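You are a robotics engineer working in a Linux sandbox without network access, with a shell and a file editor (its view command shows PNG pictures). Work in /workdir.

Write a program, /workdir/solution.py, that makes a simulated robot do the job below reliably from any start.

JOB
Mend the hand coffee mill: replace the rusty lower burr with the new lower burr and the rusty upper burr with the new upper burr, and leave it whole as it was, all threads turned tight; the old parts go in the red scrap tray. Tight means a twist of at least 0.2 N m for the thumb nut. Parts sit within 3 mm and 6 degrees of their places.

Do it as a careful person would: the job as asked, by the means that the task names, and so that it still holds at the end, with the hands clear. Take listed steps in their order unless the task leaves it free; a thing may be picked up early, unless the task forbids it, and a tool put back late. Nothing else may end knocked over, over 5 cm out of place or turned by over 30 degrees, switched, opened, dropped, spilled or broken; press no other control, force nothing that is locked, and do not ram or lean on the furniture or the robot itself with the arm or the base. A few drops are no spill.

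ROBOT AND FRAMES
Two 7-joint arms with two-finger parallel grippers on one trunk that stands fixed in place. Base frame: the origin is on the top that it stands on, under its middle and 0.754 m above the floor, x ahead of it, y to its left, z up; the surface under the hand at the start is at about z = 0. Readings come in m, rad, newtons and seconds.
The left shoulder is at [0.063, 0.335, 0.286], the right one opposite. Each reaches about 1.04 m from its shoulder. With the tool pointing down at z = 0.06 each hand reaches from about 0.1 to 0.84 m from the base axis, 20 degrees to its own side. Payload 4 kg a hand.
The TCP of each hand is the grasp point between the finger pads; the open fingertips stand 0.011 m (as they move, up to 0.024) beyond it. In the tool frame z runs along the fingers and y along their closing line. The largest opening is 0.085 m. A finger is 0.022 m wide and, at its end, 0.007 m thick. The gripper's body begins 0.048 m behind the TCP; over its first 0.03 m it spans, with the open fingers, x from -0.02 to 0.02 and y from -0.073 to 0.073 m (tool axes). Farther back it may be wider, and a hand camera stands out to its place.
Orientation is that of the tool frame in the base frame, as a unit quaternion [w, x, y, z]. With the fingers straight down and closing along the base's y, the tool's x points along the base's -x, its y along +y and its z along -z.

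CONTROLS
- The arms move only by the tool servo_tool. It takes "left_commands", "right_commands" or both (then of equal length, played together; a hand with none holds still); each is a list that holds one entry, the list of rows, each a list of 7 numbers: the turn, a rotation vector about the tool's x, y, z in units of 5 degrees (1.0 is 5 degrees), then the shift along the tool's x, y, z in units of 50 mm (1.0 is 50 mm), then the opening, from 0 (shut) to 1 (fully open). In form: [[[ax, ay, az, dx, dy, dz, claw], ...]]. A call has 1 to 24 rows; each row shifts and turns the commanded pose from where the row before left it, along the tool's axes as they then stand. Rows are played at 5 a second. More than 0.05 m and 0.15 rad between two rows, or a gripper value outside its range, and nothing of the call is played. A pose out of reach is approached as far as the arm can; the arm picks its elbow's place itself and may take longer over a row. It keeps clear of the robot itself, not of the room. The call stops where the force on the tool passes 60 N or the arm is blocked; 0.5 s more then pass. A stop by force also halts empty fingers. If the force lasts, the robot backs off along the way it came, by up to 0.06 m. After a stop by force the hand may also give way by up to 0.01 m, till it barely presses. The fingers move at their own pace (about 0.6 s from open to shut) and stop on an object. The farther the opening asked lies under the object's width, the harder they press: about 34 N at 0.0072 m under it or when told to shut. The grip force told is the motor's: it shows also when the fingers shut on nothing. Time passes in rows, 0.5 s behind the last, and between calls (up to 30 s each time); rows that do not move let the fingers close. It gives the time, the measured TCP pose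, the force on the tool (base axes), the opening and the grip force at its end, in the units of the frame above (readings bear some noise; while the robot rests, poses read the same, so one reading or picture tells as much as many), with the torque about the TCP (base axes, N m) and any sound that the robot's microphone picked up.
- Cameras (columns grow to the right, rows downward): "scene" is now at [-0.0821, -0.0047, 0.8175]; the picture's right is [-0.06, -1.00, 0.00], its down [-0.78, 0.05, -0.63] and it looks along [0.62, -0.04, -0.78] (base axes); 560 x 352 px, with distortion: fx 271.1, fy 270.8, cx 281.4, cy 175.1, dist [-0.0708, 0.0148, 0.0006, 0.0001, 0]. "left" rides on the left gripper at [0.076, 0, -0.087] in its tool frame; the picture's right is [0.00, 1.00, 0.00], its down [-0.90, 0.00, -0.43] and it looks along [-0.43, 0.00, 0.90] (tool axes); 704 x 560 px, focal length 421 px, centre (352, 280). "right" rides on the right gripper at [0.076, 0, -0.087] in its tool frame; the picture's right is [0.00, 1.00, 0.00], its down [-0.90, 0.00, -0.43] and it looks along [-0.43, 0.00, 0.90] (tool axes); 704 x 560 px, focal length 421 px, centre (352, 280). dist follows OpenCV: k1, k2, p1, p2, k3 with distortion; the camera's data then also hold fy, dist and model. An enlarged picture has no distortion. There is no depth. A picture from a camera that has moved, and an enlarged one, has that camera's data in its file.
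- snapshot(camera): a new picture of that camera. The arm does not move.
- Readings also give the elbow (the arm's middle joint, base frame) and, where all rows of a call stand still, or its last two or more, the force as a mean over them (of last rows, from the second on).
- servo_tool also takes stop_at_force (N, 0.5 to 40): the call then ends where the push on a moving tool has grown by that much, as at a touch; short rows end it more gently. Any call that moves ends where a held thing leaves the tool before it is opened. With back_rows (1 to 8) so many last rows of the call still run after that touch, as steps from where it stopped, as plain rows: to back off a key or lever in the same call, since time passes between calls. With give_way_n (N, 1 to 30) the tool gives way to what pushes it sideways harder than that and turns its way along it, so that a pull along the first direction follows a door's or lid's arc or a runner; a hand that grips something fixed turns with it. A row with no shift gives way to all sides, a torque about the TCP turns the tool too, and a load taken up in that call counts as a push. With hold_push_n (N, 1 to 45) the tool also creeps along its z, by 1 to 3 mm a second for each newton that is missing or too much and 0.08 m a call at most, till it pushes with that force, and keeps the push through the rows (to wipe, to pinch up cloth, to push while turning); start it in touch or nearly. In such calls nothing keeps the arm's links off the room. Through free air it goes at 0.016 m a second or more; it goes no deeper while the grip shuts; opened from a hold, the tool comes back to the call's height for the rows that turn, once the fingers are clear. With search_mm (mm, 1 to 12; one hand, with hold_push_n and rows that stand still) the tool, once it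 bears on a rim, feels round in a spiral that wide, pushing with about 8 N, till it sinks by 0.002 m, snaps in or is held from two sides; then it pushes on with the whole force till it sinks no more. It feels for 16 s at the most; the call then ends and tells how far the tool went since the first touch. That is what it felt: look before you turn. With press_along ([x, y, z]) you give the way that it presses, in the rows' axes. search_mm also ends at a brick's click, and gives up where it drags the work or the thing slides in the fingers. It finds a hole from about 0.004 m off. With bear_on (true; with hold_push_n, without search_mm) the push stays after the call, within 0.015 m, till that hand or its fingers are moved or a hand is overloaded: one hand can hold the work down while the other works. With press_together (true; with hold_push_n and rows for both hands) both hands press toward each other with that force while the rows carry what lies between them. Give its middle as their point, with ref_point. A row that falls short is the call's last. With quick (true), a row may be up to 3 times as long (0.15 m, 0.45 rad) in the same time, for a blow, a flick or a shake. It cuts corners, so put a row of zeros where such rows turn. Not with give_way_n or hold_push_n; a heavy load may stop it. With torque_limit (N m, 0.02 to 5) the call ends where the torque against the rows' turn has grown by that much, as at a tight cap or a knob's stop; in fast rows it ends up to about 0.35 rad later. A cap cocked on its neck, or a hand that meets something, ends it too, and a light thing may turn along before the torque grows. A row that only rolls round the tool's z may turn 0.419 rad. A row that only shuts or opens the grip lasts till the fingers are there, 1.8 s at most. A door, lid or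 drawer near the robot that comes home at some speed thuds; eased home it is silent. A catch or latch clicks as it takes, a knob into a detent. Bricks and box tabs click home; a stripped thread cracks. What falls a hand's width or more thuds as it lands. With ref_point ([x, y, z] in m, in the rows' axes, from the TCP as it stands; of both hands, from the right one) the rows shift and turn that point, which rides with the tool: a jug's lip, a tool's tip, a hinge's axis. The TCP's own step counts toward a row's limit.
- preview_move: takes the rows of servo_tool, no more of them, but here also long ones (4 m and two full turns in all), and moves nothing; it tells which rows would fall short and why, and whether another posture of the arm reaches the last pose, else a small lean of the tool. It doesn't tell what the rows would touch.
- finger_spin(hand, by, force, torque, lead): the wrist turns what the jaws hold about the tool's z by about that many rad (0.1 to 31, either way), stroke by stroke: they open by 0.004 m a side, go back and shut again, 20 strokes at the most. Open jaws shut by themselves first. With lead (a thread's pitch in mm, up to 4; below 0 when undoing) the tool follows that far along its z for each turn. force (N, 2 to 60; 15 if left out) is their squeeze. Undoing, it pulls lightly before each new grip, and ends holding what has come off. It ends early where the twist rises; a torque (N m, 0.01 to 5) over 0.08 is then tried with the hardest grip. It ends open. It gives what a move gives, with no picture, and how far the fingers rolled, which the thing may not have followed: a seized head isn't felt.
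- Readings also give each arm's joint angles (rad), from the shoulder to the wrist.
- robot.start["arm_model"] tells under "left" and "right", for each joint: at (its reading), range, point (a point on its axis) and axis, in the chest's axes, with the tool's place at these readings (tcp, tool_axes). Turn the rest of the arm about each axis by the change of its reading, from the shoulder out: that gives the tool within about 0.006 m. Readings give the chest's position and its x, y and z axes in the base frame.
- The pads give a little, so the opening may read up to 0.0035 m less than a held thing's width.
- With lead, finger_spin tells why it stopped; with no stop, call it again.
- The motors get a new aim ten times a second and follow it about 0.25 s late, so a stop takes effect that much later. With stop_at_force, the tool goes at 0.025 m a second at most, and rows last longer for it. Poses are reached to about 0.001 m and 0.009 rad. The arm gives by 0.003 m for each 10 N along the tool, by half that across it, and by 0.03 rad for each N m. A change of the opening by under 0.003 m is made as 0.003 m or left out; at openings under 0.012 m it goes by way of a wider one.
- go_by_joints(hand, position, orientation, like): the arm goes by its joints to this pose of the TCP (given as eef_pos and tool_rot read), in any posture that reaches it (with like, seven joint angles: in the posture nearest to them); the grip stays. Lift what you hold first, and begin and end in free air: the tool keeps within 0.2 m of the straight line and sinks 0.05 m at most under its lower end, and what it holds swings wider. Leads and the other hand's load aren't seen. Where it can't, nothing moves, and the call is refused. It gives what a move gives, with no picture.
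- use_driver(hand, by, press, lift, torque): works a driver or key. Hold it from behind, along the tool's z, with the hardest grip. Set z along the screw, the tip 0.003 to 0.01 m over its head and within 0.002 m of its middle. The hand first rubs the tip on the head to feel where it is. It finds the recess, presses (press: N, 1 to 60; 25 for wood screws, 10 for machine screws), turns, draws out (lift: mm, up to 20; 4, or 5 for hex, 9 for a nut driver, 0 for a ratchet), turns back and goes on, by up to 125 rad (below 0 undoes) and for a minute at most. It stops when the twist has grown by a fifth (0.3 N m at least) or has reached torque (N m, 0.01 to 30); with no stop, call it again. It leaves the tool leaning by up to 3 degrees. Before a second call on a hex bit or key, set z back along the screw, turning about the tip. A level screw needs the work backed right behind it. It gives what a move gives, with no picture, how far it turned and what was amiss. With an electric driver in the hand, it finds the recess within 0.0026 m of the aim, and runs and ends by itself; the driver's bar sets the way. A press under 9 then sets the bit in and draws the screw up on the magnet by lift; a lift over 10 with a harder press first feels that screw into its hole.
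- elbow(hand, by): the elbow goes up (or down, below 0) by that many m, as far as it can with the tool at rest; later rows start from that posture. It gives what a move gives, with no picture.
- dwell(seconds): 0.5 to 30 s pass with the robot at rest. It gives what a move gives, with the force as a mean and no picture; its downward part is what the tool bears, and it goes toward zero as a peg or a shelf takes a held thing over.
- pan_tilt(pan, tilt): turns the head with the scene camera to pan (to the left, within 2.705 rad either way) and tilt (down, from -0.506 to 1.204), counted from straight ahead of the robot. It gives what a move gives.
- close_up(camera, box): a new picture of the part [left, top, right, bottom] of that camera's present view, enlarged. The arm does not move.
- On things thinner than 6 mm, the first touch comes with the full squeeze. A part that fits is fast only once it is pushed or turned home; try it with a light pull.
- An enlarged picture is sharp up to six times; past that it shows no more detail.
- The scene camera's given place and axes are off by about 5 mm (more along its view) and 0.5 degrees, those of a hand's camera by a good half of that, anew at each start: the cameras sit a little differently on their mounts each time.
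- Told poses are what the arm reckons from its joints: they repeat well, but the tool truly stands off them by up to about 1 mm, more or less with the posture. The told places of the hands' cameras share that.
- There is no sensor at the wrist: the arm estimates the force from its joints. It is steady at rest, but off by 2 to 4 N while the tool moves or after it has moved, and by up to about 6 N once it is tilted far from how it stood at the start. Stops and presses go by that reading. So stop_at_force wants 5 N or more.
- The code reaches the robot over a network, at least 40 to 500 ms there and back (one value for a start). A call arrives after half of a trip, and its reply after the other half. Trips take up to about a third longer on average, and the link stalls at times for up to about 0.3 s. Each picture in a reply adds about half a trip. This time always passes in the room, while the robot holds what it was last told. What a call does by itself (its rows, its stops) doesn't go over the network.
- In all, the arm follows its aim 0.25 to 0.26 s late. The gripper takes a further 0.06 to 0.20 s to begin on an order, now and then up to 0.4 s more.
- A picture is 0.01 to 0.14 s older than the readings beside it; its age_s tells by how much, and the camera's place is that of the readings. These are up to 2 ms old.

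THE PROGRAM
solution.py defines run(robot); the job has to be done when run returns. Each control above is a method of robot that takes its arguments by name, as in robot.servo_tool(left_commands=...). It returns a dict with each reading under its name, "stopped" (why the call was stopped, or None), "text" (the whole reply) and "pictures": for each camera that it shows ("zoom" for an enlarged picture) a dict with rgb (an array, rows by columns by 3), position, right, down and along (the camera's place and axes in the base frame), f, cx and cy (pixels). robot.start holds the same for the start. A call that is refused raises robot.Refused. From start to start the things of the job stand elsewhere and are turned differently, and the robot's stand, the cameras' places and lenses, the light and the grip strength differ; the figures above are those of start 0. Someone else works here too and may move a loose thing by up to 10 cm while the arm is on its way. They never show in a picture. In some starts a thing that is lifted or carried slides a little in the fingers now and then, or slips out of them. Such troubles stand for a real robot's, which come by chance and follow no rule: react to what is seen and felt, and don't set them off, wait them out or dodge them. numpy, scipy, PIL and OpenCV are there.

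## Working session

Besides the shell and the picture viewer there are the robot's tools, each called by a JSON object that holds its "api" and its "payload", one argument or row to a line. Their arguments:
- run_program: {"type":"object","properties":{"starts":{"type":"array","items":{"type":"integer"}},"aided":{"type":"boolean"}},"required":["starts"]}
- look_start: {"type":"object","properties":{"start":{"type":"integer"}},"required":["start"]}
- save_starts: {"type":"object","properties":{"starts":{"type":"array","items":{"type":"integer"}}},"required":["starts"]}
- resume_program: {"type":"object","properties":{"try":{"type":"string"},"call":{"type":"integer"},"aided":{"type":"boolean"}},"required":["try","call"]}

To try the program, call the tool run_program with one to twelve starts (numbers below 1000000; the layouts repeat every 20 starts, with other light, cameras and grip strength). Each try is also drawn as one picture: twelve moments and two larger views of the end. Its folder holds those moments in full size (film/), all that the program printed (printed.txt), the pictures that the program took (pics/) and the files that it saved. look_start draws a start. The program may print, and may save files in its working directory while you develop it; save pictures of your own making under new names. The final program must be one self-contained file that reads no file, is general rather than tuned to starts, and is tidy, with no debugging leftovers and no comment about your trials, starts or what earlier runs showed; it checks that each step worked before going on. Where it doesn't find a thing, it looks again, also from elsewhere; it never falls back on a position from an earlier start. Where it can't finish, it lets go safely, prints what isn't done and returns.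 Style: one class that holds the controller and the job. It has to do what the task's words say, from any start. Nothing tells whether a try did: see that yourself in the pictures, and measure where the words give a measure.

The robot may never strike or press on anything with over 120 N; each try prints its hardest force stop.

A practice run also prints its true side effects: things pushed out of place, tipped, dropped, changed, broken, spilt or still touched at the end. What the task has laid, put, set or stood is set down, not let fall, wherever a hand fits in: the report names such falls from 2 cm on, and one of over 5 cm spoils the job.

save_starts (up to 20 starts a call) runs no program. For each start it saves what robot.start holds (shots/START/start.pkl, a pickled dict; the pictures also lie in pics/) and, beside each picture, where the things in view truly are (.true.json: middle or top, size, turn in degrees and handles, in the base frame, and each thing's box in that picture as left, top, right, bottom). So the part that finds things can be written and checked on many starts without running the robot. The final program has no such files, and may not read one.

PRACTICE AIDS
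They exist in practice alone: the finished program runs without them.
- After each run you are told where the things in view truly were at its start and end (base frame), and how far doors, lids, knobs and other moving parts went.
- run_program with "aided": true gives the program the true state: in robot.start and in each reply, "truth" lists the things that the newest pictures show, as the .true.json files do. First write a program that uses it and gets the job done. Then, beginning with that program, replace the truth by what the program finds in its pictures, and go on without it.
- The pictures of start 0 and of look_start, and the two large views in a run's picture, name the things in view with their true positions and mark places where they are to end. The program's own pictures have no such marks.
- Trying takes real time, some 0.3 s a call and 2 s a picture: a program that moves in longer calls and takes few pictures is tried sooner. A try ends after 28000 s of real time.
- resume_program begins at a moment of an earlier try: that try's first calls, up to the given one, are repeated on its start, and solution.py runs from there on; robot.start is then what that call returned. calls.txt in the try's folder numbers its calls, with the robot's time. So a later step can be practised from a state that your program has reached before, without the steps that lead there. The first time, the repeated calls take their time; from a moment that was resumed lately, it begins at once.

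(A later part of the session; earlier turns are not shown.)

View /tmp/a.png

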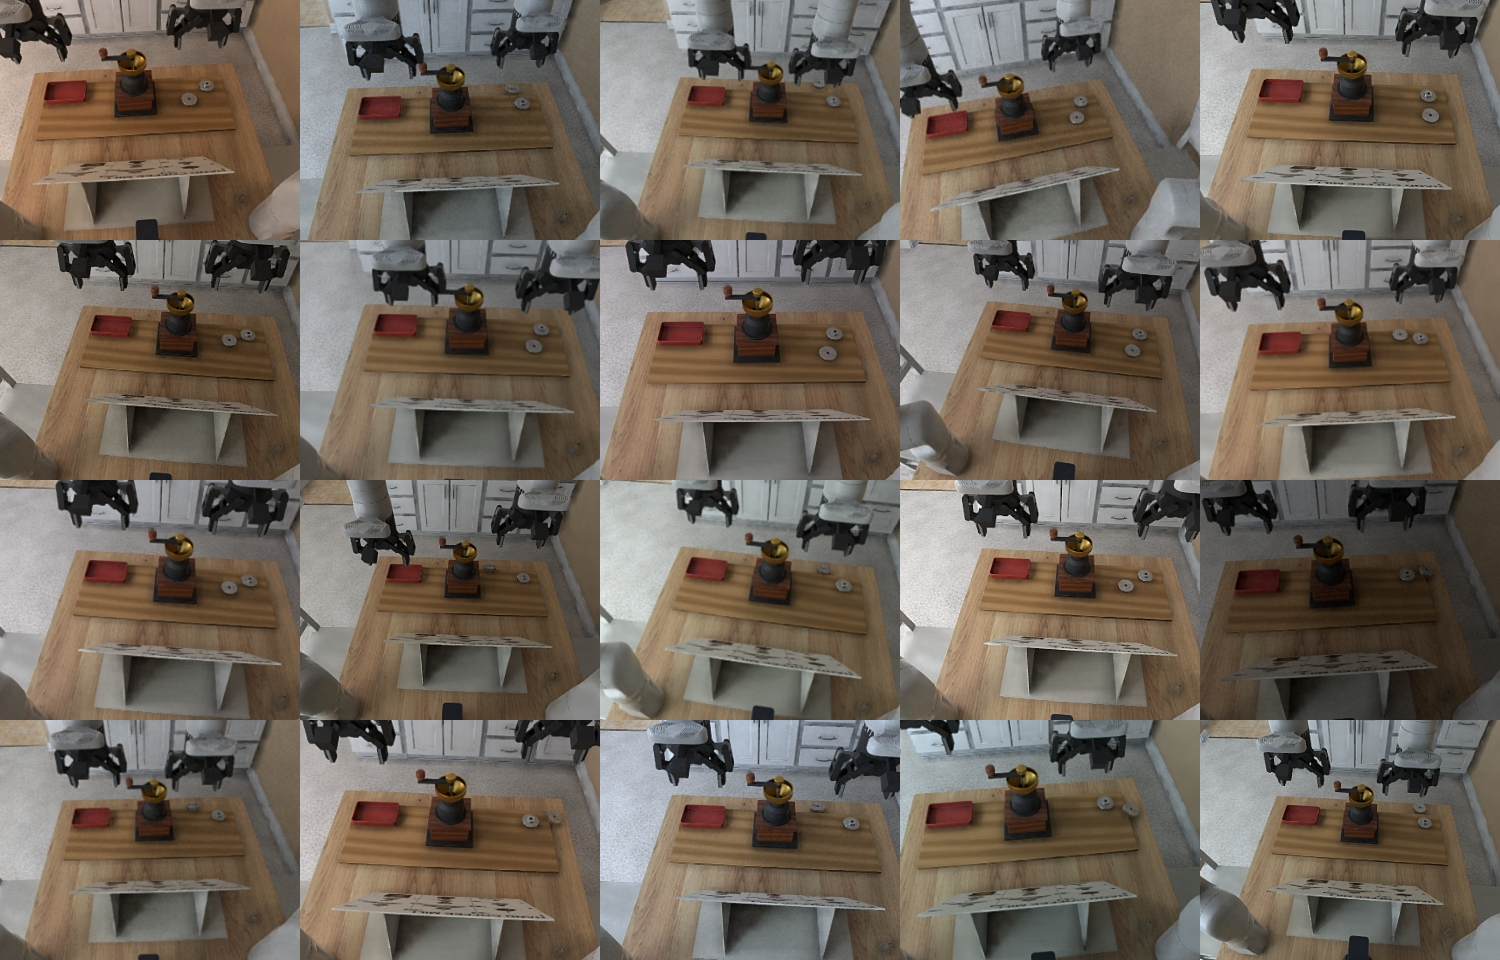

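```bash
mkdir -p /workdir/dev; cd /workdir; cat > dev/base.py <<'E'
import numpy as np, pickle
from scipy.spatial.transform import Rotation as Rot, Slerp
DOWN=np.diag([-1.,1,-1])
def Rz(a): return Rot.from_rotvec([0,0,np.radians(a)]).as_matrix()
def Ry(a): return Rot.from_rotvec([0,np.radians(a),0]).as_matrix()
def Rx(a): return Rot.from_rotvec([np.radians(a),0,0]).as_matrix()
class B:
    def __init__(s,robot):
        s.r=robot; s.last=robot.start; s.claw={h:(1.0 if s.last[h+'_grip_force']<1 else 0.) for h in('left','right')}; s.n=0
    def pose(s,h):
        q=s.last[h+'_tool_rot']
        return np.array(s.last[h+'_eef_pos'],float),Rot.from_quat([q[1],q[2],q[3],q[0]]).as_matrix()
    def log(s,h,tag=''):
        l=s.last
        print(tag,'t',l.get('time'),'p',l[h+'_eef_pos'],'q',l[h+'_tool_rot'],'F',l[h+'_contact_force'],'T',l[h+'_wrist_torque'],'w',l[h+'_gripper_width'],'g',l[h+'_grip_force'],'j',l[h+'_joint angles'],'stop',l['stopped'])
        for k in l:
            if k not in s.r.start and k not in('truth',): print('   ',k,l[k])
    def go(s,h,p=None,R=None,claw=None,step=0.04,astep=0.14,tag='',**kw):
        p0,R0=s.pose(h)
        p=p0 if p is None else np.array(p,float); R=R0 if R is None else R
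        if claw is not None: s.claw[h]=claw
        rv=Rot.from_matrix(R0.T@R).as_rotvec()
        n=int(max(1,np.ceil(np.linalg.norm(p-p0)/step),np.ceil(np.linalg.norm(rv)/astep)))
        rows=[];Rc=R0
        for i in range(n):
            d=Rc.T@(p-p0)/n
            rows.append([*(np.degrees(rv/n)/5),*(d/0.05),s.claw[h]])
            Rc=Rc@Rot.from_rotvec(rv/n).as_matrix()
        for i in range(0,n,24):
            s.last=s.r.servo_tool(**{h+'_commands':[[list(map(float,x)) for x in rows[i:i+24]]]},**kw)
            if s.last['stopped']: break
        s.log(h,f'go {tag} {np.round(p,4)}')
        return s.last
    def snap(s,c,name=None):
        o=s.r.snapshot(camera=c); s.n+=1
        if 'truth' in o: s.truth=o['truth']
        return o
E
cat dev/base.py > solution.py; cat >> solution.py <<'E'
def run(robot):
    b=B(robot); h='right'
    print(robot.start.get('truth'))
    b.go('left',[0.35,0.35,0.43],DOWN)
    print(b.last['text']); print(b.last.keys(), b.last['pictures'].keys())
    b.go(h,[0.38,-0.1,0.42],Rz(-90)@DOWN)
    b.go(h,[0.38,0.02,0.36],Rz(-179)@DOWN)
    b.go(h,[0.38,0.02,0.32],Ry(20)@Rz(-179)@DOWN)
    o=b.snap(h); print(o['text'])
    for box in ([0,0,352,280],[352,0,704,280],[0,280,352,560],[352,280,704,560],[176,140,528,420]):
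        o=robot.close_up(camera=h,box=box)
    print(o['text'], {k:v for k,v in o['pictures']['zoom'].items() if k!='rgb'})
    b.go(h,[0.42,-0.1,0.38],Rz(-90)@DOWN)
    b.go(h,[0.45,0.02,0.33],DOWN)
    b.snap(h)
    b.go(h,[0.505,0.02,0.30],DOWN)
    b.snap(h)
    b.go(h,[0.45,-0.1,0.33],Rz(45)@DOWN)
    b.go(h,[0.46,-0.05,0.22],Rz(60)@Ry(-55)@DOWN)
    b.snap(h)
    b.go(h,[0.45,-0.1,0.33],Rz(45)@DOWN)
    b.go(h,[0.51,-0.21,0.2],DOWN)
    b.go(h,[0.53,-0.21,0.08],DOWN)
    b.snap(h)
E
```

```text
(no output)
```

{"api": "run_program", "payload": {
  "starts": [0],
  "aided": true
}}

```text
start 0: the program ran to its end; ended at 39 s after 22 calls; force stops 0; side effects: none; picture: runs/002_start0/film.png
truly, at the start (base frame, m): new lower burr middle [0.486, -0.175, 0.019], turned 176.0 degrees; new upper burr middle [0.545, -0.25, 0.023], turned 90.0 degrees; burr housing middle [0.505, 0.02, 0.139], turned 90.0 degrees; bean hopper middle [0.505, 0.02, 0.191], turned 90.0 degrees; mill crank middle [0.505, 0.064, 0.246], turned 90.0 degrees; thumb nut middle [0.505, 0.02, 0.247], turned 90.0 degrees; rusty upper burr middle [0.505, 0.02, 0.14], turned 90.0 degrees; mill scrap top [0.545, 0.275, 0.016], turned 90.0 degrees; coffee mill leaflet middle [0.175, 0.02, 0.133], turned 90.0 degrees; coffee mill base middle [0.508, 0.02, 0.131], turned 90.0 degrees
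truly, at the end (base frame, m): new lower burr middle [0.486, -0.175, 0.019], turned 176.0 degrees; new upper burr middle [0.545, -0.25, 0.023], turned 90.0 degrees; burr housing middle [0.505, 0.02, 0.139], turned 90.0 degrees; bean hopper middle [0.505, 0.02, 0.191], turned 90.0 degrees; mill crank middle [0.505, 0.064, 0.246], turned 90.0 degrees; thumb nut middle [0.505, 0.02, 0.247], turned 90.0 degrees; mill scrap top [0.545, 0.275, 0.016], turned 90.0 degrees; coffee mill base middle [0.508, 0.02, 0.131], turned 90.0 degrees; oak work board middle [0.48, 0.02, 0.006], turned 90.0 degrees; icing tip middle [0.13, -0.28, 0.019], turned 99.0 degrees; coffee mill leaflet middle [0.175, 0.02, 0.133], turned 90.0 degrees
3, -4.538]
taken
2.00 times; it has an f, cx and cy of its own {'position': array([0.4806, 0.0224, 0.3755]), 'right': array([ 0.0154, -0.9998, -0.0098]), 'down': array([-0.7027, -0.0178,  0.7113]), 'along': array([-0.7113, -0.0041, -0.7029]), 'f': 842.5, 'cx': 352.0, 'cy': 280.0, 'age_s': 0.029}
go  [ 0.42 -0.1   0.38] t 18.1 p [0.4197, -0.1007, 0.3794] q [0.003, 0.706, 0.708, 0.0] F [0.2, 0.5, -0.1] T [-0.12, -0.09, 0.0] w 0.0853 g 0.0 j [0.473, 0.274, -0.134, 1.306, 0.04, 1.562, 0.97] stop None
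    right joints allow a turn about the tool's z of [4.189, -2.269]
go  [0.45 0.02 0.33] t 21.5 p [0.4502, 0.0202, 0.3305] q [-0.003, -0.001, 1.0, 0.002] F [-0.7, -0.4, 1.0] T [-0.04, -0.24, -0.01] w 0.0853 g 0.1 j [0.503, 0.562, -0.436, 1.066, 0.222, 1.557, 2.26] stop None
    right joints allow a turn about the tool's z of [5.934, -0.873]
go  [0.505 0.02  0.3  ] t 23.5 p [0.5058, 0.02, 0.3] q [0.002, 0.002, 1.0, -0.002] F [-1.0, 0.5, 0.2] T [-0.24, -0.27, -0.09] w 0.0853 g 0.2 j [0.483, 0.679, -0.415, 0.958, 0.26, 1.548, 2.32] stop None
    right joints allow a turn about the tool's z of [5.934, -0.873]
go  [ 0.45 -0.1   0.33] t 26.7 p [0.4493, -0.1001, 0.3309] q [0.002, -0.383, 0.924, 0.0] F [-1.0, 0.6, -0.5] T [-0.29, 0.01, -0.07] w 0.0853 g 0.1 j [-0.035, 0.485, -0.939, 1.346, 0.389, 1.496, 3.054] stop None
    right joints allow a turn about the tool's z of [6.283, -0.524]
go  [ 0.46 -0.05  0.22] t 29.8 p [0.46, -0.0503, 0.2202] q [0.399, -0.445, 0.768, 0.231] F [1.9, -2.3, -6.7] T [0.8, -0.44, 0.25] w 0.0853 g 0.0 j [-0.393, 0.48, -0.789, 2.325, 0.942, -0.403, 2.957] stop None
    right joints allow a turn about the tool's z of [6.283, -0.349]
go  [ 0.45 -0.1   0.33] t 33.9 p [0.4503, -0.0999, 0.3295] q [-0.003, -0.383, 0.924, 0.002] F [-0.5, -0.3, -0.3] T [0.01, -0.15, 0.06] w 0.0853 g 0.1 j [-0.161, 0.67, -1.346, 1.333, 0.646, 1.621, 2.836] stop None
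    right joints allow a turn about the tool's z of [6.283, -0.524]
go  [ 0.51 -0.21  0.2 ] t 36.1 p [0.5097, -0.2104, 0.2] q [0.002, 0.002, 1.0, 0.0] F [0.1, 0.8, -0.7] T [-0.18, 0.02, -0.03] w 0.0853 g 0.1 j [-0.365, 0.717, -1.08, 1.587, 0.661, 1.241, 2.304] stop None
    right joints allow a turn about the tool's z of [6.283, -1.222]
go  [ 0.53 -0.21  0.08] t 37.9 p [0.5303, -0.2098, 0.0802] q [0.001, 0.001, 1.0, -0.001] F [1.1, -0.6, 0.6] T [-0.09, 0.18, -0.09] w 0.0853 g 0.0 j [-0.279, 0.901, -0.923, 1.66, 0.829, 1.018, 2.211] stop None
    right joints allow a turn about the tool's z of [6.283, -1.047]
```

```bash
cd /workdir; ls runs/002_start0 runs/002_start0/pics; head -c 6000 runs/002_start0/printed.txt; cat runs/002_start0/calls.txt
```

```text
runs/002_start0:
calls.txt
film
film.png
pics
printed.txt
solution.py

runs/002_start0/pics:
000_left.json
000_left.png
000_right.json
000_right.png
000_scene.json
000_scene.png
006_right.json
006_right.png
008_zoom.json
008_zoom.png
009_zoom.json
009_zoom.png
010_zoom.json
010_zoom.png
011_zoom.json
011_zoom.png
012_zoom.json
012_zoom.png
016_right.json
016_right.png
019_right.json
019_right.png
023_right.json
023_right.png
028_right.json
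028_right.png
[{'name': 'new lower burr', 'centre': [0.486, -0.175, 0.019], 'size': [0.054, 0.054, 0.013], 'yaw': 176.0, 'tilt': 0, 'foot_top_z': [0.012, 0.025]}, {'name': 'new upper burr', 'centre': [0.545, -0.25, 0.023], 'size': [0.054, 0.054, 0.022], 'yaw': 90.0, 'tilt': 0, 'foot_top_z': [0.012, 0.034]}, {'name': 'burr housing', 'centre': [0.505, 0.02, 0.139], 'size': [0.078, 0.078, 0.07], 'yaw': 90.0, 'tilt': 0, 'foot_top_z': [0.104, 0.174]}, {'name': 'bean hopper', 'centre': [0.505, 0.02, 0.191], 'size': [0.09, 0.09, 0.054], 'yaw': 90.0, 'tilt': 0, 'foot_top_z': [0.164, 0.218]}, {'name': 'mill crank', 'centre': [0.505, 0.064, 0.246], 'size': [0.105, 0.026, 0.044], 'yaw': 90.0, 'tilt': 0, 'foot_top_z': [0.224, 0.268]}, {'name': 'thumb nut', 'centre': [0.505, 0.02, 0.247], 'size': [0.028, 0.028, 0.018], 'yaw': 90.0, 'tilt': 0, 'foot_top_z': [0.238, 0.256]}, {'name': 'rusty upper burr', 'centre': [0.505, 0.02, 0.14], 'size': [0.054, 0.054, 0.022], 'yaw': 90.0, 'tilt': 0, 'foot_top_z': [0.129, 0.151]}, {'name': 'mill scrap', 'top': [0.545, 0.275, 0.016], 'size': [0.144, 0.084], 'yaw': 90.0}, {'name': 'coffee mill leaflet', 'centre': [0.175, 0.02, 0.133], 'size': [0.42, 0.193, 0.265], 'yaw': 90.0, 'tilt': 0, 'foot_top_z': [0.0, 0.265]}, {'name': 'coffee mill base', 'centre': [0.508, 0.02, 0.131], 'size': [0.15, 0.155, 0.238], 'yaw': 90.0, 'tilt': 0, 'foot_top_z': [0.012, 0.25]}]
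go  [0.35 0.35 0.43] t 2.2 p [0.3499, 0.35, 0.4302] q [-0.001, 0.0, 1.0, -0.001] F [-0.2, -0.9, 0.2] T [0.12, 0.0, 0.12] w 0.0853 g 0.1 j [1.065, -0.147, 0.972, 1.538, 0.12, 1.688, 3.058] stop None
    left joints allow a turn about the tool's z of [0.873, -6.109]
time: 2.2
left_eef_pos: [0.3499, 0.35, 0.4302]
left_tool_rot: [-0.001, 0.0, 1.0, -0.001]
left_contact_force: [-0.2, -0.9, 0.2]
left_wrist_torque: [0.12, 0.0, 0.12]
left_gripper_width: 0.0853
left_grip_force: 0.1
left_joint angles: [1.065, -0.147, 0.972, 1.538, 0.12, 1.688, 3.058]
left_elbow: [0.04, 0.383, 0.7029]
right_eef_pos: [0.3502, -0.1358, 0.42]
right_tool_rot: [-0.001, -0.001, 1.0, 0.0]
right_contact_force: [0.0, 0.0, 0.0]
right_wrist_torque: [0.0, 0.0, -0.01]
right_gripper_width: 0.0853
right_grip_force: 0.1
right_joint angles: [0.463, 0.093, -0.14, 1.401, 0.012, 1.651, 2.543]
right_elbow: [0.0961, -0.3181, 0.7051]
left joints allow a turn about the tool's z of: [0.873, -6.109]
chest position: [-0.0, -0.0, 0.2858]
chest axes: [[1.0, 0.0, 0.0], [0.0, 1.0, 0.0], [0.0, 0.0, 1.0]]
head pan, tilt: [-0.059, 0.895]
dict_keys(['stopped', 'text', 'time', 'left_eef_pos', 'left_tool_rot', 'left_contact_force', 'left_wrist_torque', 'left_gripper_width', 'left_grip_force', 'left_joint angles', 'left_elbow', 'right_eef_pos', 'right_tool_rot', 'right_contact_force', 'right_wrist_torque', 'right_gripper_width', 'right_grip_force', 'right_joint angles', 'right_elbow', "left joints allow a turn about the tool's z of", 'chest position', 'chest axes', 'head pan, tilt', 'truth', 'pictures']) dict_keys([])
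go  [ 0.38 -0.1   0.42] t 5.5 p [0.3802, -0.1001, 0.4197] q [0.001, 0.709, 0.705, -0.002] F [0.2, -2.7, 0.4] T [0.18, -0.16, -0.12] w 0.0853 g 0.1 j [0.597, 0.199, -0.033, 1.274, 0.01, 1.674, 0.937] stop None
    right joints allow a turn about the tool's z of [4.189, -2.094]
go  [0.38 0.02 0.36] t 8.9 p [0.3799, 0.0209, 0.361] q [-0.001, 1.0, 0.011, 0.0] F [0.6, -0.7, 0.6] T [-0.02, -0.09, -0.13] w 0.0853 g 0.1 j [0.941, 0.389, 0.182, 1.199, -0.07, 1.557, -0.749] stop None
    right joints allow a turn about the tool's z of [2.967, -4.538]
go  [0.38 0.02 0.32] t 10.4 p [0.3797, 0.0195, 0.3198] q [-0.003, 0.985, 0.009, -0.174] F [-1.6, 0.3, 1.0] T [-0.21, -0.39, -0.09] w 0.0853 g 0.0 j [0.752, 0.595, 0.138, 1.052, -0.288, 1.777, -0.628] stop None
    right joints allow a turn about the tool's z of [2.793, -4.538]
taken
2.00 times; it has an f, cx and cy of its own {'position': array([0.4806, 0.0224, 0.3755]), 'right': array([ 0.0154, -0.9998, -0.0098]), 'down': array([-0.7027, -0.0178,  0.7113]), 'along': array([-0.7113, -0.0041, -0.7029]), 'f': 842.5, 'cx': 352.0, 'cy': 280.0, 'age_s': 0.029}
go  [ 0.42 -0.1   0.38] t 18.1 p [0.4197, -0.1007, 0.3794] q [0.003, 0.706, 0.708, 0.0] F [0.2, 0.5, -0.1] T [-0.12, -0.09, 0.0] w 0.0853 g 0.0 j [0.473, 0.274, -0.134, 1.306, 0.04, 1.562, 0.97] stop None
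    right joints allow a turn about the tool's z of [4.189, -2.269]
go  [0.45 0.02 0.33] t 21.5 p [0.4502, 0.0202, 0.3305] q [-0.003, -0.001, 1.0, 0.002] F [-0.7, -0.4, 1.0] T [-0.04, -0.24, -0.01] w 0.0853 g 0.1 j [0.503, 0.562, -0.436, 1.066, 0.222, 1.557, 2.26] stop None
    right joints allow a turn about the tool's z of [5.934, -0.873]
go  [0.505 0.02  0.3  ] t 23.5 p [0.5058, 0.02, 0.3] q [0.002, 0.002, 1.0, -0.002] F [-1.0, 0.5, 0.2] T [-0.24, -0.27, -0.09] w 0.0853 g 0.2 j [0.483, 0.679, -0.415, 0.958, 0.26, 1.548, 2.32] stop None
    right joints allow a turn about the tool's z of [5.934, -0.873]
go  [ 0.45 -0.1   0.33] t 26.7 p [0.4493, -0.1001, 0.3309] q [0.002, -0.383, 0.924, 0.0] F [-1.0, 0.6, -0.5] T [-0.29, 0.01, -0.07] w 0.0853 g 0.1 j [-0.035, 0.485, -0.939, 1.346, 0.389, 1.496, 3.054] stop None
    right joints allow a turn about the tool's z of [6.283, -0.524]
go  [ 0.46 -0.05  0.22] t 29.8 p [0.46, -0.0503, 0.2202] q [0.399, -0.445, 0.768, 0.231] F [1.9, -2.3, -6.7] T [0.8, -0.44, 0.25] w 0.0853 g 0.0 j [-0.393, 0.48, -0.789, 2.325, 0.942, -0.403, 2.957] stop None
    right joints allow a turn about the tool's z of [6.283, -0.349]
go  [ 0.45 -0.1   0.33] t 33.9 p [0.4503, -0.0999, 0.3295] q [-0.003, -0.383, 0.924, 0.002] F [-0.5, -0.3, -0.3] T [0.01, -0.15, 0.06] w 0.0853 g 0.1 j [-0.161, 0.67, -1.346, 1.333, 0.646, 1.621, 2.836] stop None
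    right joints allow a turn about the tool's z of [6.283, -0.524]
go  [ 0.51 -0.21  0.2 ] t 36.1 p [0.5097, -0.2104, 0.2] q [0.002, 0.002, 1.0, 0.0] F [0.1, 0.8, -0.7] T [-0.18, 0.02, -0.03] w 0.0853 g 0.1 j [-0.365, 0.717, -1.08, 1.587, 0.661, 1.241, 2.304] stop None
    right joints allow a turn about the tool's z of [6.283, -1.21 2.2 s servo_tool
2 5.5 s servo_tool
3 8.9 s servo_tool
4 10.4 s servo_tool
5 10.9 s snapshot
6 11.6 s close_up
7 12.3 s close_up
8 13.0 s close_up
9 13.7 s close_up
10 14.4 s close_up
11 18.1 s servo_tool
12 21.5 s servo_tool
13 21.9 s snapshot
14 23.5 s servo_tool
15 24.0 s snapshot
16 26.7 s servo_tool
17 29.8 s servo_tool
18 30.2 s snapshot
19 33.9 s servo_tool
20 36.1 s servo_tool
21 37.9 s servo_tool
22 38.3 s snapshot
```

View /workdir/runs/002_start0/film.png

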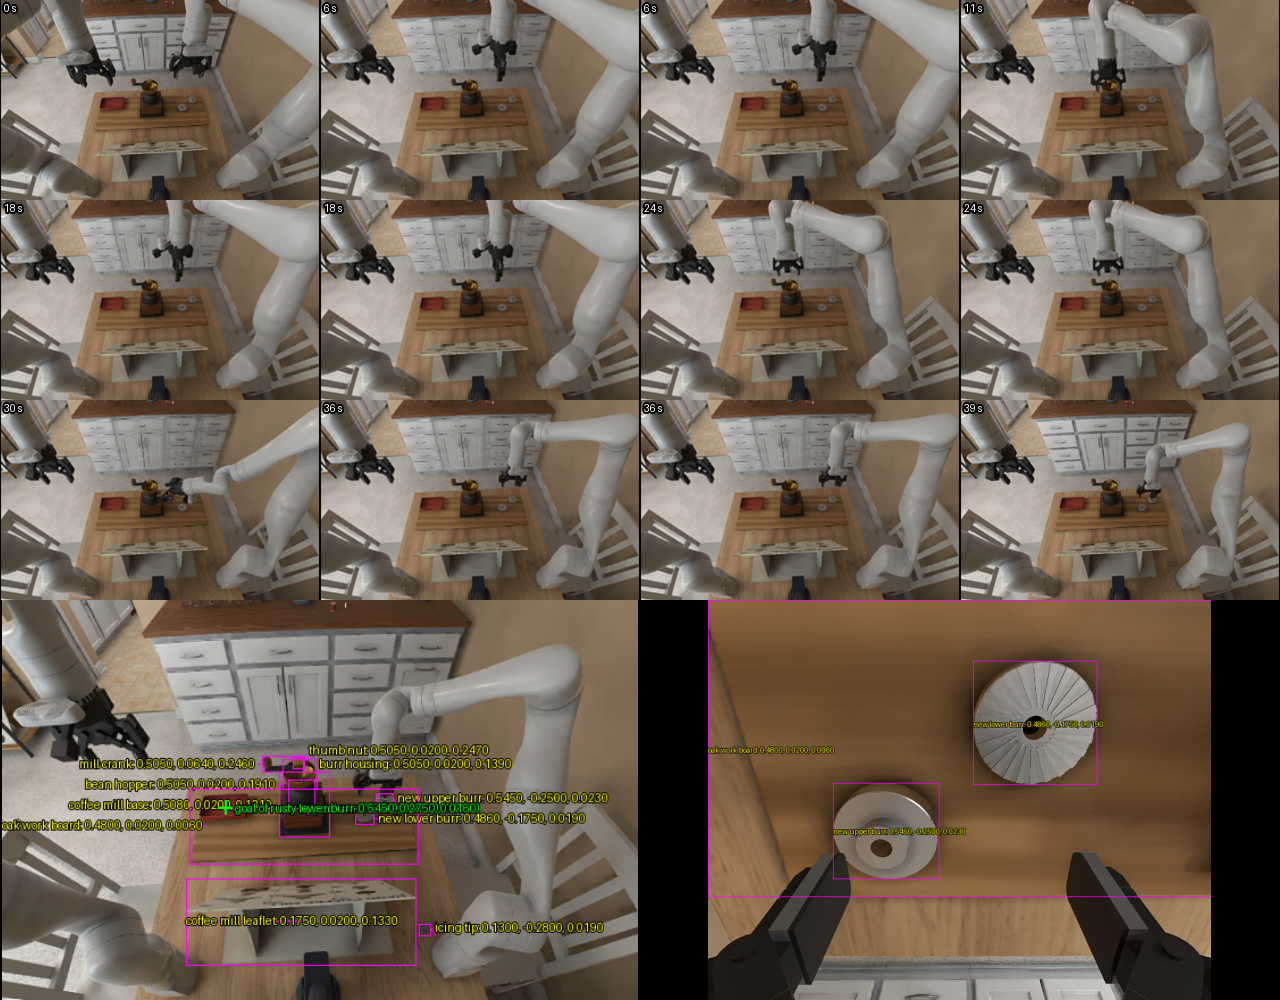

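View /workdir/runs/002_start0/pics/006_right.png

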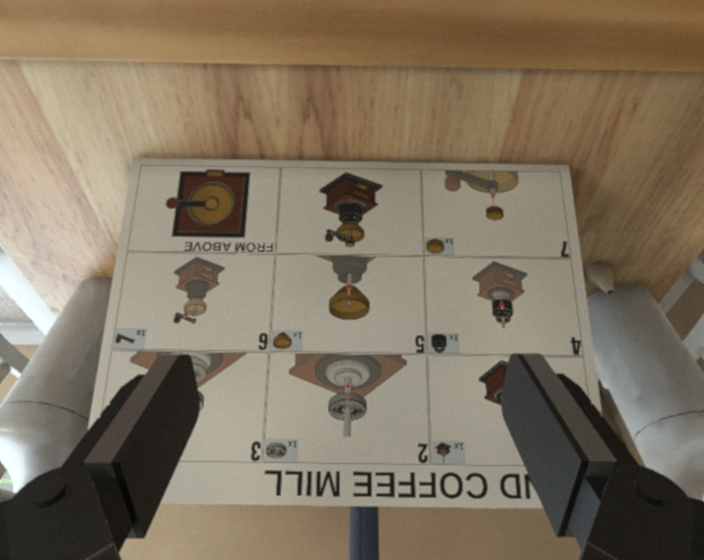

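```bash
cd /workdir; cat > dev/mont.py <<'E'
import sys
from PIL import Image, ImageDraw
out=sys.argv[1]; n=int(sys.argv[2]); sc=float(sys.argv[3]); fs=sys.argv[4:]
ims=[Image.open(f).convert('RGB') for f in fs]
ims=[i.resize((int(i.width*sc),int(i.height*sc)),Image.LANCZOS) for i in ims]
w=max(i.width for i in ims);h=max(i.height for i in ims)
M=Image.new('RGB',(w*n,h*((len(ims)+n-1)//n)))
for k,i in enumerate(ims):
    ImageDraw.Draw(i).text((2,2),'/'.join(fs[k].replace('/pics','').split('/')[-2:]),fill=(0,255,255))
    M.paste(i,(w*(k%n),h*(k//n)))
M.save(out)
E
cd runs/002_start0/pics; python3 /workdir/dev/mont.py /tmp/a.png 2 1 008_zoom.png 009_zoom.png 010_zoom.png 011_zoom.png; python3 -c "
from PIL import Image
Image.open('/tmp/a.png').rotate(180).save('/tmp/a.png')"; python3 /workdir/dev/mont.py /tmp/b.png 2 1 016_right.png 019_right.png 023_right.png 028_right.png
```

```text
(no output)
```

View /tmp/a.png

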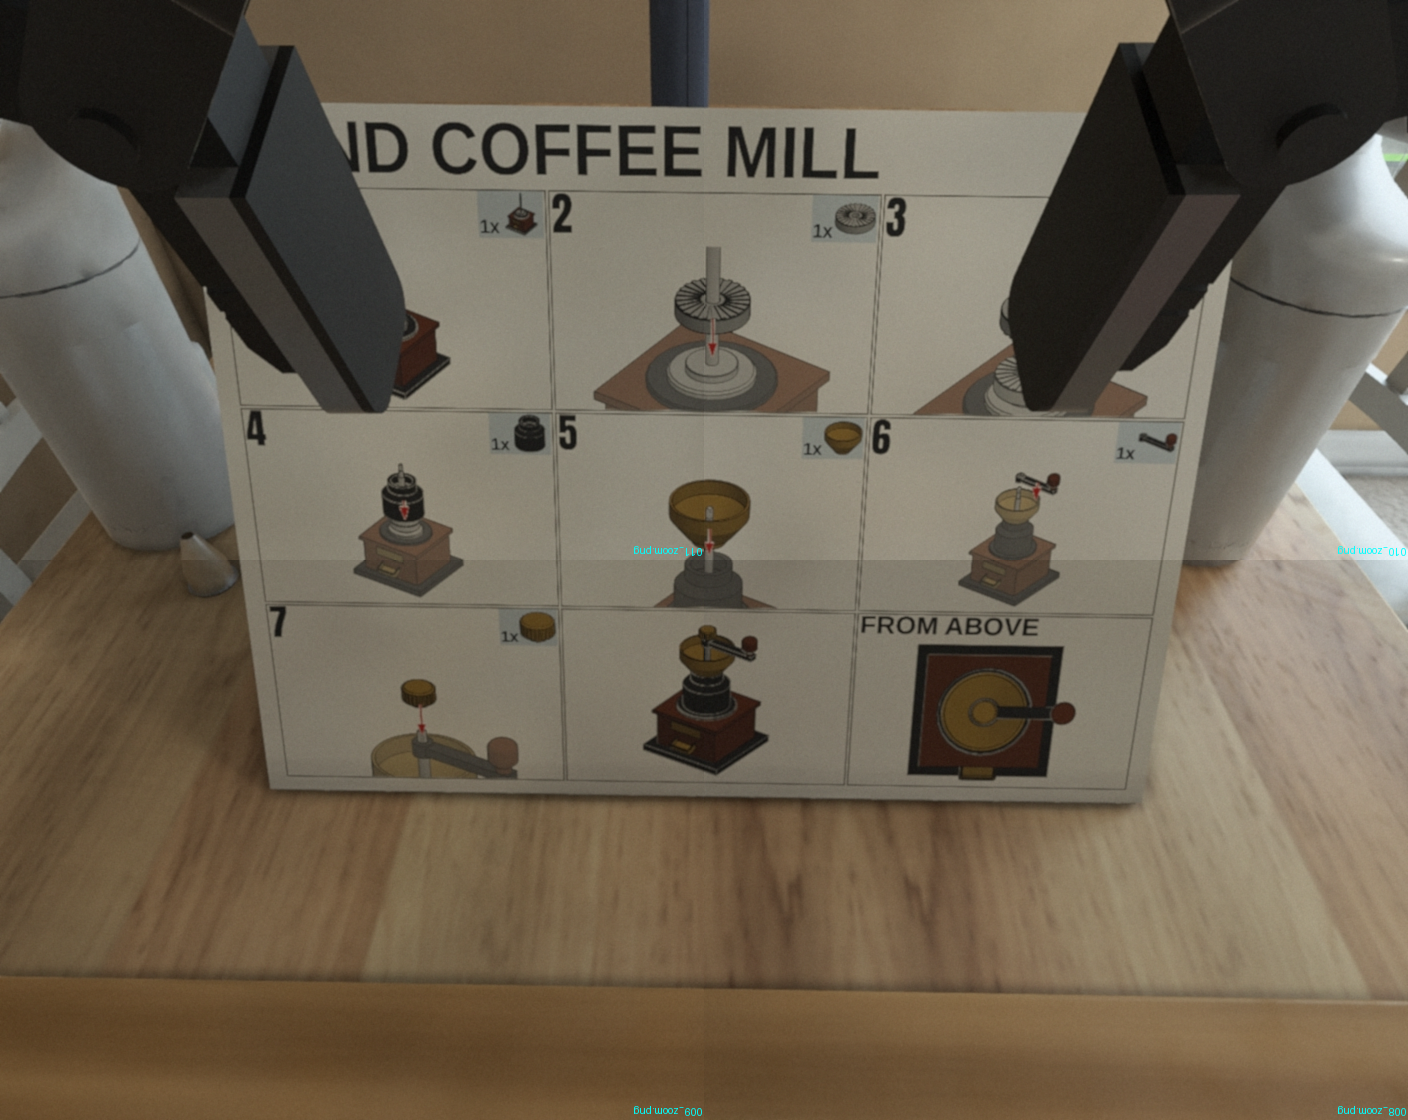

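View /tmp/b.png

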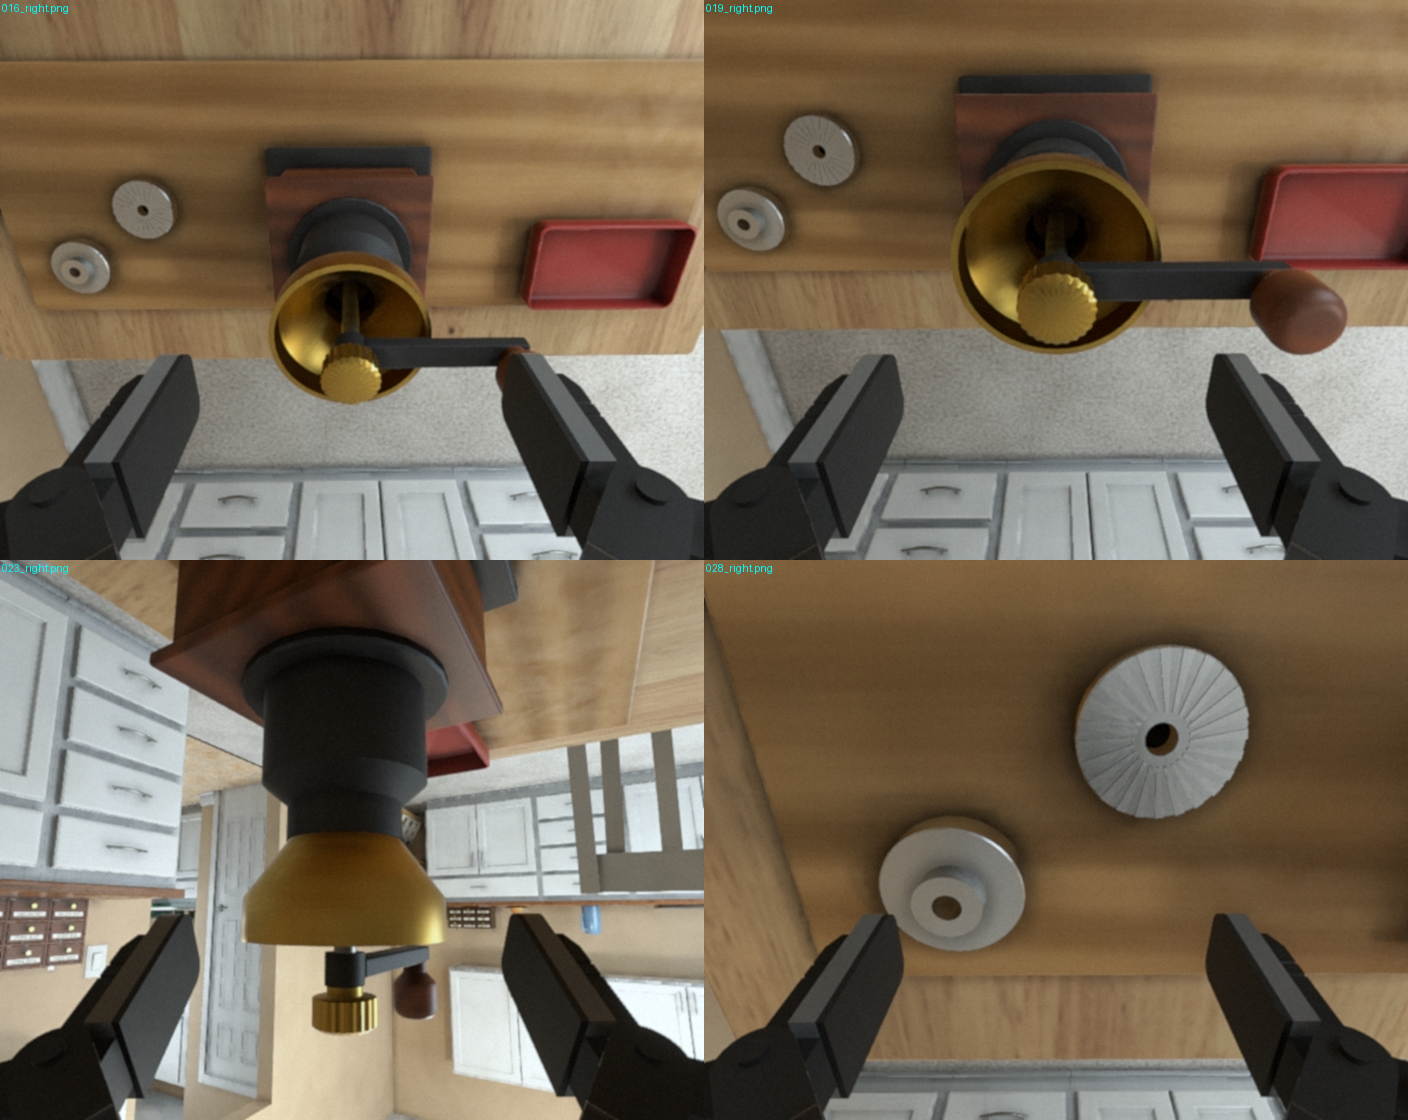

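```bash
cd /workdir; cat >> dev/base.py <<'E'
    def zoom(s,c,P,k=4,pic=None):
        p,R=s.pose(c)
        C=p+R@[0.076,0,-0.087]; A=R@np.array([[0,1,0],[-0.9032,0,-0.4292],[-0.4292,0,0.9032]]).T
        v=A.T@(np.array(P)-C); u=352+421.2*v[0]/v[2]; w=280+421.2*v[1]/v[2]
        a,b=352/k,280/k; u=np.clip(u,a,704-a); w=np.clip(w,b,560-b)
        o=s.r.close_up(camera=c,box=[int(round(x)) for x in(u-a,w-b,u+a,w+b)])
        s.truth=o.get('truth'); return o
    def tr(s,*names):
        for t in s.truth or []:
            if any(n in t['name'] for n in names): print('   TRUE',t)
    def call(s,name,h,**kw):
        s.last=getattr(s.r,name)(**kw); s.log(h,f'{name} {kw}')
        print('   ',[l for l in s.last['text'].split('\n') if not l.startswith(('left_','right_','chest','head','time','left j','right j'))])
        return s.last
def T(az,tilt,up=False):
    "fingers point toward azimuth az, tilt from vertical; camera on lower side unless up"
    return Rz(az)@Ry(-tilt)@(Rz(180) if up else np.eye(3))@DOWN
def camat(P,az,el,d):
    R=T(az,90-el-25.4); v=R@[-0.4292,0,0.9032]
    return np.array(P)-d*v-R@[0.076,0,-0.087],R
E
cat dev/base.py > solution.py; cat >> solution.py <<'E'
def run(robot):
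    b=B(robot); h='right'; L='left'
    M=np.array([0.505,0.02,0])
    b.go(L,[0.42,0.25,0.40],T(-45,20))
    b.go(L,*camat(M+[0,0,0.25],-50,0,0.25))
    b.zoom(L,M+[0,0,0.24],4)
    b.zoom(L,M+[0,0,0.18],1.6)
    b.go(h,M+[0,0,0.33],T(40,0))
    b.go(h,M+[0,0,0.29],T(40,0))
    b.snap(L)
    b.go(h,M+[0,0,0.29],T(-50,0))
    b.snap(L)
    b.go(h,claw=0.6);b.go(h)
    b.snap(L)
    b.go(h,claw=0.0);b.go(h)
    b.snap(L)
    b.go(h,M+[0,0,0.29],T(-90,0),claw=0.5)
    b.go(h,M+[0,0,0.267],T(-90,0),stop_at_force=8)
    b.go(h,M+[0,0,0.267],T(-90,0))
    b.zoom(L,M+[0,0,0.24],4); b.tr('nut','crank','base')
    b.call('finger_spin',h,hand=h,by=-6.28,lead=-1.0,force=30)
    b.zoom(L,M+[0,0,0.24],4); b.tr('nut','crank','base')
    b.snap(h)
E
```

```text
(no output)
```

{"api": "run_program", "payload": {
  "starts": [0],
  "aided": true
}}

```text
start 0: the program ran to its end; ended at 74 s after 22 calls; force stops 0; side effects: none; picture: runs/003_start0/film.png
truly, at the start (base frame, m): new lower burr middle [0.486, -0.175, 0.019], turned 176.0 degrees; new upper burr middle [0.545, -0.25, 0.023], turned 90.0 degrees; burr housing middle [0.505, 0.02, 0.139], turned 90.0 degrees; bean hopper middle [0.505, 0.02, 0.191], turned 90.0 degrees; mill crank middle [0.505, 0.064, 0.246], turned 90.0 degrees; thumb nut middle [0.505, 0.02, 0.247], turned 90.0 degrees; rusty upper burr middle [0.505, 0.02, 0.14], turned 90.0 degrees; mill scrap top [0.545, 0.275, 0.016], turned 90.0 degrees; coffee mill leaflet middle [0.175, 0.02, 0.133], turned 90.0 degrees; coffee mill base middle [0.508, 0.02, 0.131], turned 90.0 degrees
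truly, at the end (base frame, m): new lower burr middle [0.486, -0.175, 0.019], turned 176.0 degrees; new upper burr middle [0.545, -0.25, 0.023], turned 90.0 degrees; burr housing middle [0.505, 0.02, 0.139], turned 90.0 degrees; bean hopper middle [0.505, 0.02, 0.191], turned 90.0 degrees; mill crank middle [0.504, 0.064, 0.244], turned 91.0 degrees; thumb nut middle [0.505, 0.02, 0.248], turned 90.0 degrees; rusty upper burr middle [0.505, 0.02, 0.14], turned 90.0 degrees; mill scrap top [0.545, 0.275, 0.016], turned 90.0 degrees; coffee mill base middle [0.508, 0.02, 0.131], turned 90.0 degrees; oak work board middle [0.48, 0.02, 0.006], turned 90.0 degrees; red scrap tray middle [0.545, 0.275, 0.025], turned 90.0 degrees; coffee mill leaflet middle [0.175, 0.02, 0.133], turned 90.0 degrees
o  [0.5055 0.0194 0.2899] t 24.7 p [0.5055, 0.0194, 0.2899] q [0.001, 0.424, 0.906, -0.004] F [0.2, -0.8, 0.8] T [0.12, -0.02, 0.04] w 0.0 g 26.9 j [0.654, 0.651, -0.023, 0.99, 0.019, 1.508, 1.592] stop None
    left_mean force [-1.27, 0.35, 0.13]
    right_mean force [0.24, -0.81, 0.73]
    right joints allow a turn about the tool's z of [5.061, -1.571]
go  [0.505 0.02  0.29 ] t 27.4 p [0.5047, 0.0204, 0.2898] q [0.001, 0.708, 0.706, 0.003] F [0.0, 1.0, -0.5] T [-0.3, -0.05, -0.13] w 0.0423 g 0.1 j [0.735, 0.637, 0.147, 1.014, -0.087, 1.491, 0.958] stop None
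    right joints allow a turn about the tool's z of [4.363, -2.269]
go  [0.505 0.02  0.267] t 29.2 p [0.5046, 0.0199, 0.2668] q [-0.004, 0.705, 0.71, 0.0] F [-0.9, 0.4, 0.7] T [-0.2, -0.17, 0.07] w 0.0423 g 0.0 j [0.728, 0.649, 0.138, 1.065, -0.091, 1.433, 0.974] stop None
    right joints allow a turn about the tool's z of [4.538, -2.443]
go  [0.505 0.02  0.267] t 30.4 p [0.506, 0.0194, 0.2674] q [0.003, 0.708, 0.706, -0.001] F [-0.4, 0.5, 0.0] T [-0.23, -0.1, 0.05] w 0.0423 g 0.1 j [0.735, 0.649, 0.143, 1.063, -0.082, 1.433, 0.958] stop None
    right joints allow a turn about the tool's z of [4.538, -2.443]
   TRUE {'name': 'mill crank', 'centre': [0.505, 0.064, 0.246], 'size': [0.105, 0.026, 0.044], 'yaw': 90.0, 'tilt': 0, 'foot_top_z': [0.224, 0.268]}
   TRUE {'name': 'thumb nut', 'centre': [0.505, 0.02, 0.247], 'size': [0.028, 0.028, 0.018], 'yaw': 90.0, 'tilt': 0, 'foot_top_z': [0.238, 0.256]}
   TRUE {'name': 'coffee mill base', 'centre': [0.508, 0.02, 0.131], 'size': [0.15, 0.155, 0.238], 'yaw': 90.0, 'tilt': 0, 'foot_top_z': [0.012, 0.25]}
finger_spin {'hand': 'right', 'by': -6.28, 'lead': -1.0, 'force': 30} t 72.4 p [0.504, 0.0207, 0.2687] q [0.008, 0.707, 0.707, 0.001] F [0.7, -2.3, -0.6] T [0.21, 0.08, -0.18] w 0.0416 g 0.1 j [0.641, 0.649, -0.07, 1.061, 0.059, 1.429, 0.866] stop None
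    left_mean force [-1.37, 0.35, 0.09]
    right_mean force [0.75, -2.31, -0.64]
    fingers rolled -6.283
    strokes 4
    ['fingers rolled: -6.283', 'strokes: 4']
   TRUE {'name': 'mill crank', 'centre': [0.504, 0.064, 0.244], 'size': [0.105, 0.026, 0.044], 'yaw': 91.0, 'tilt': 3, 'foot_top_z': [0.219, 0.269]}
   TRUE {'name': 'thumb nut', 'centre': [0.505, 0.02, 0.248], 'size': [0.028, 0.028, 0.018], 'yaw': 90.0, 'tilt': 0, 'foot_top_z': [0.239, 0.257]}
   TRUE {'name': 'coffee mill base', 'centre': [0.508, 0.02, 0.131], 'size': [0.15, 0.155, 0.238], 'yaw': 90.0, 'tilt': 0, 'foot_top_z': [0.012, 0.25]}
```

```bash
cd /workdir/runs/003_start0; grep '^go' printed.txt | cut -c1-150; cd pics; ls *.png; python3 /workdir/dev/mont.py /tmp/a.png 3 0.85 $(ls *.png | grep -v ^000)
```

```text
go  [0.42 0.25 0.4 ] t 5.7 p [0.4205, 0.2497, 0.3995] q [0.16, 0.377, 0.91, -0.067] F [-2.3, 0.1, 0.2] T [-0.04, -0.26, 0.16] w 0.0853 g 0.1 j [2.187,
go  [0.4158 0.1263 0.2813] t 8.4 p [0.4163, 0.1413, 0.2953] q [0.446, 0.364, 0.791, -0.208] F [-1.1, 0.4, 0.1] T [0.24, 0.08, 0.1] w 0.0853 g 0.1 j [2
go  [0.505 0.02  0.33 ] t 12.0 p [0.5049, 0.0209, 0.3304] q [-0.003, -0.343, 0.939, 0.002] F [-0.4, 0.4, 0.7] T [-0.18, -0.14, 0.0] w 0.0853 g 0.1 j [
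go  [0.505 0.02  0.29 ] t 13.4 p [0.505, 0.0198, 0.2903] q [0.003, -0.342, 0.94, 0.001] F [1.2, -0.3, 0.3] T [-0.19, 0.08, -0.08] w 0.0853 g 0.2 j [0.
go  [0.505 0.02  0.29 ] t 17.4 p [0.5055, 0.0196, 0.29] q [0.001, 0.424, 0.906, -0.004] F [0.3, -0.9, 0.7] T [0.13, -0.02, 0.04] w 0.0853 g 0.0 j [0.6
go  [0.5055 0.0196 0.29  ] t 19.7 p [0.5055, 0.0194, 0.2899] q [0.001, 0.424, 0.906, -0.004] F [0.3, -0.8, 0.7] T [0.12, -0.02, 0.04] w 0.0512 g 0.1 j
go  [0.5055 0.0194 0.2899] t 20.9 p [0.5055, 0.0194, 0.2899] q [0.001, 0.424, 0.906, -0.004] F [0.3, -0.8, 0.7] T [0.12, -0.01, 0.04] w 0.0512 g 0.0 j
go  [0.5055 0.0194 0.2899] t 23.5 p [0.5055, 0.0194, 0.2899] q [0.001, 0.424, 0.906, -0.004] F [0.3, -0.9, 0.7] T [0.12, -0.01, 0.04] w 0.0 g 27.2 j [
go  [0.5055 0.0194 0.2899] t 24.7 p [0.5055, 0.0194, 0.2899] q [0.001, 0.424, 0.906, -0.004] F [0.2, -0.8, 0.8] T [0.12, -0.02, 0.04] w 0.0 g 26.9 j [
go  [0.505 0.02  0.29 ] t 27.4 p [0.5047, 0.0204, 0.2898] q [0.001, 0.708, 0.706, 0.003] F [0.0, 1.0, -0.5] T [-0.3, -0.05, -0.13] w 0.0423 g 0.1 j [0
go  [0.505 0.02  0.267] t 29.2 p [0.5046, 0.0199, 0.2668] q [-0.004, 0.705, 0.71, 0.0] F [-0.9, 0.4, 0.7] T [-0.2, -0.17, 0.07] w 0.0423 g 0.0 j [0.72
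go  [0.505 0.02  0.267] t 30.4 p [0.506, 0.0194, 0.2674] q [0.003, 0.708, 0.706, -0.001] F [-0.4, 0.5, 0.0] T [-0.23, -0.1, 0.05] w 0.0423 g 0.1 j [0.
000_left.png
000_right.png
000_scene.png
004_zoom.png
005_zoom.png
009_left.png
012_left.png
015_left.png
019_left.png
024_zoom.png
027_zoom.png
028_right.png
```

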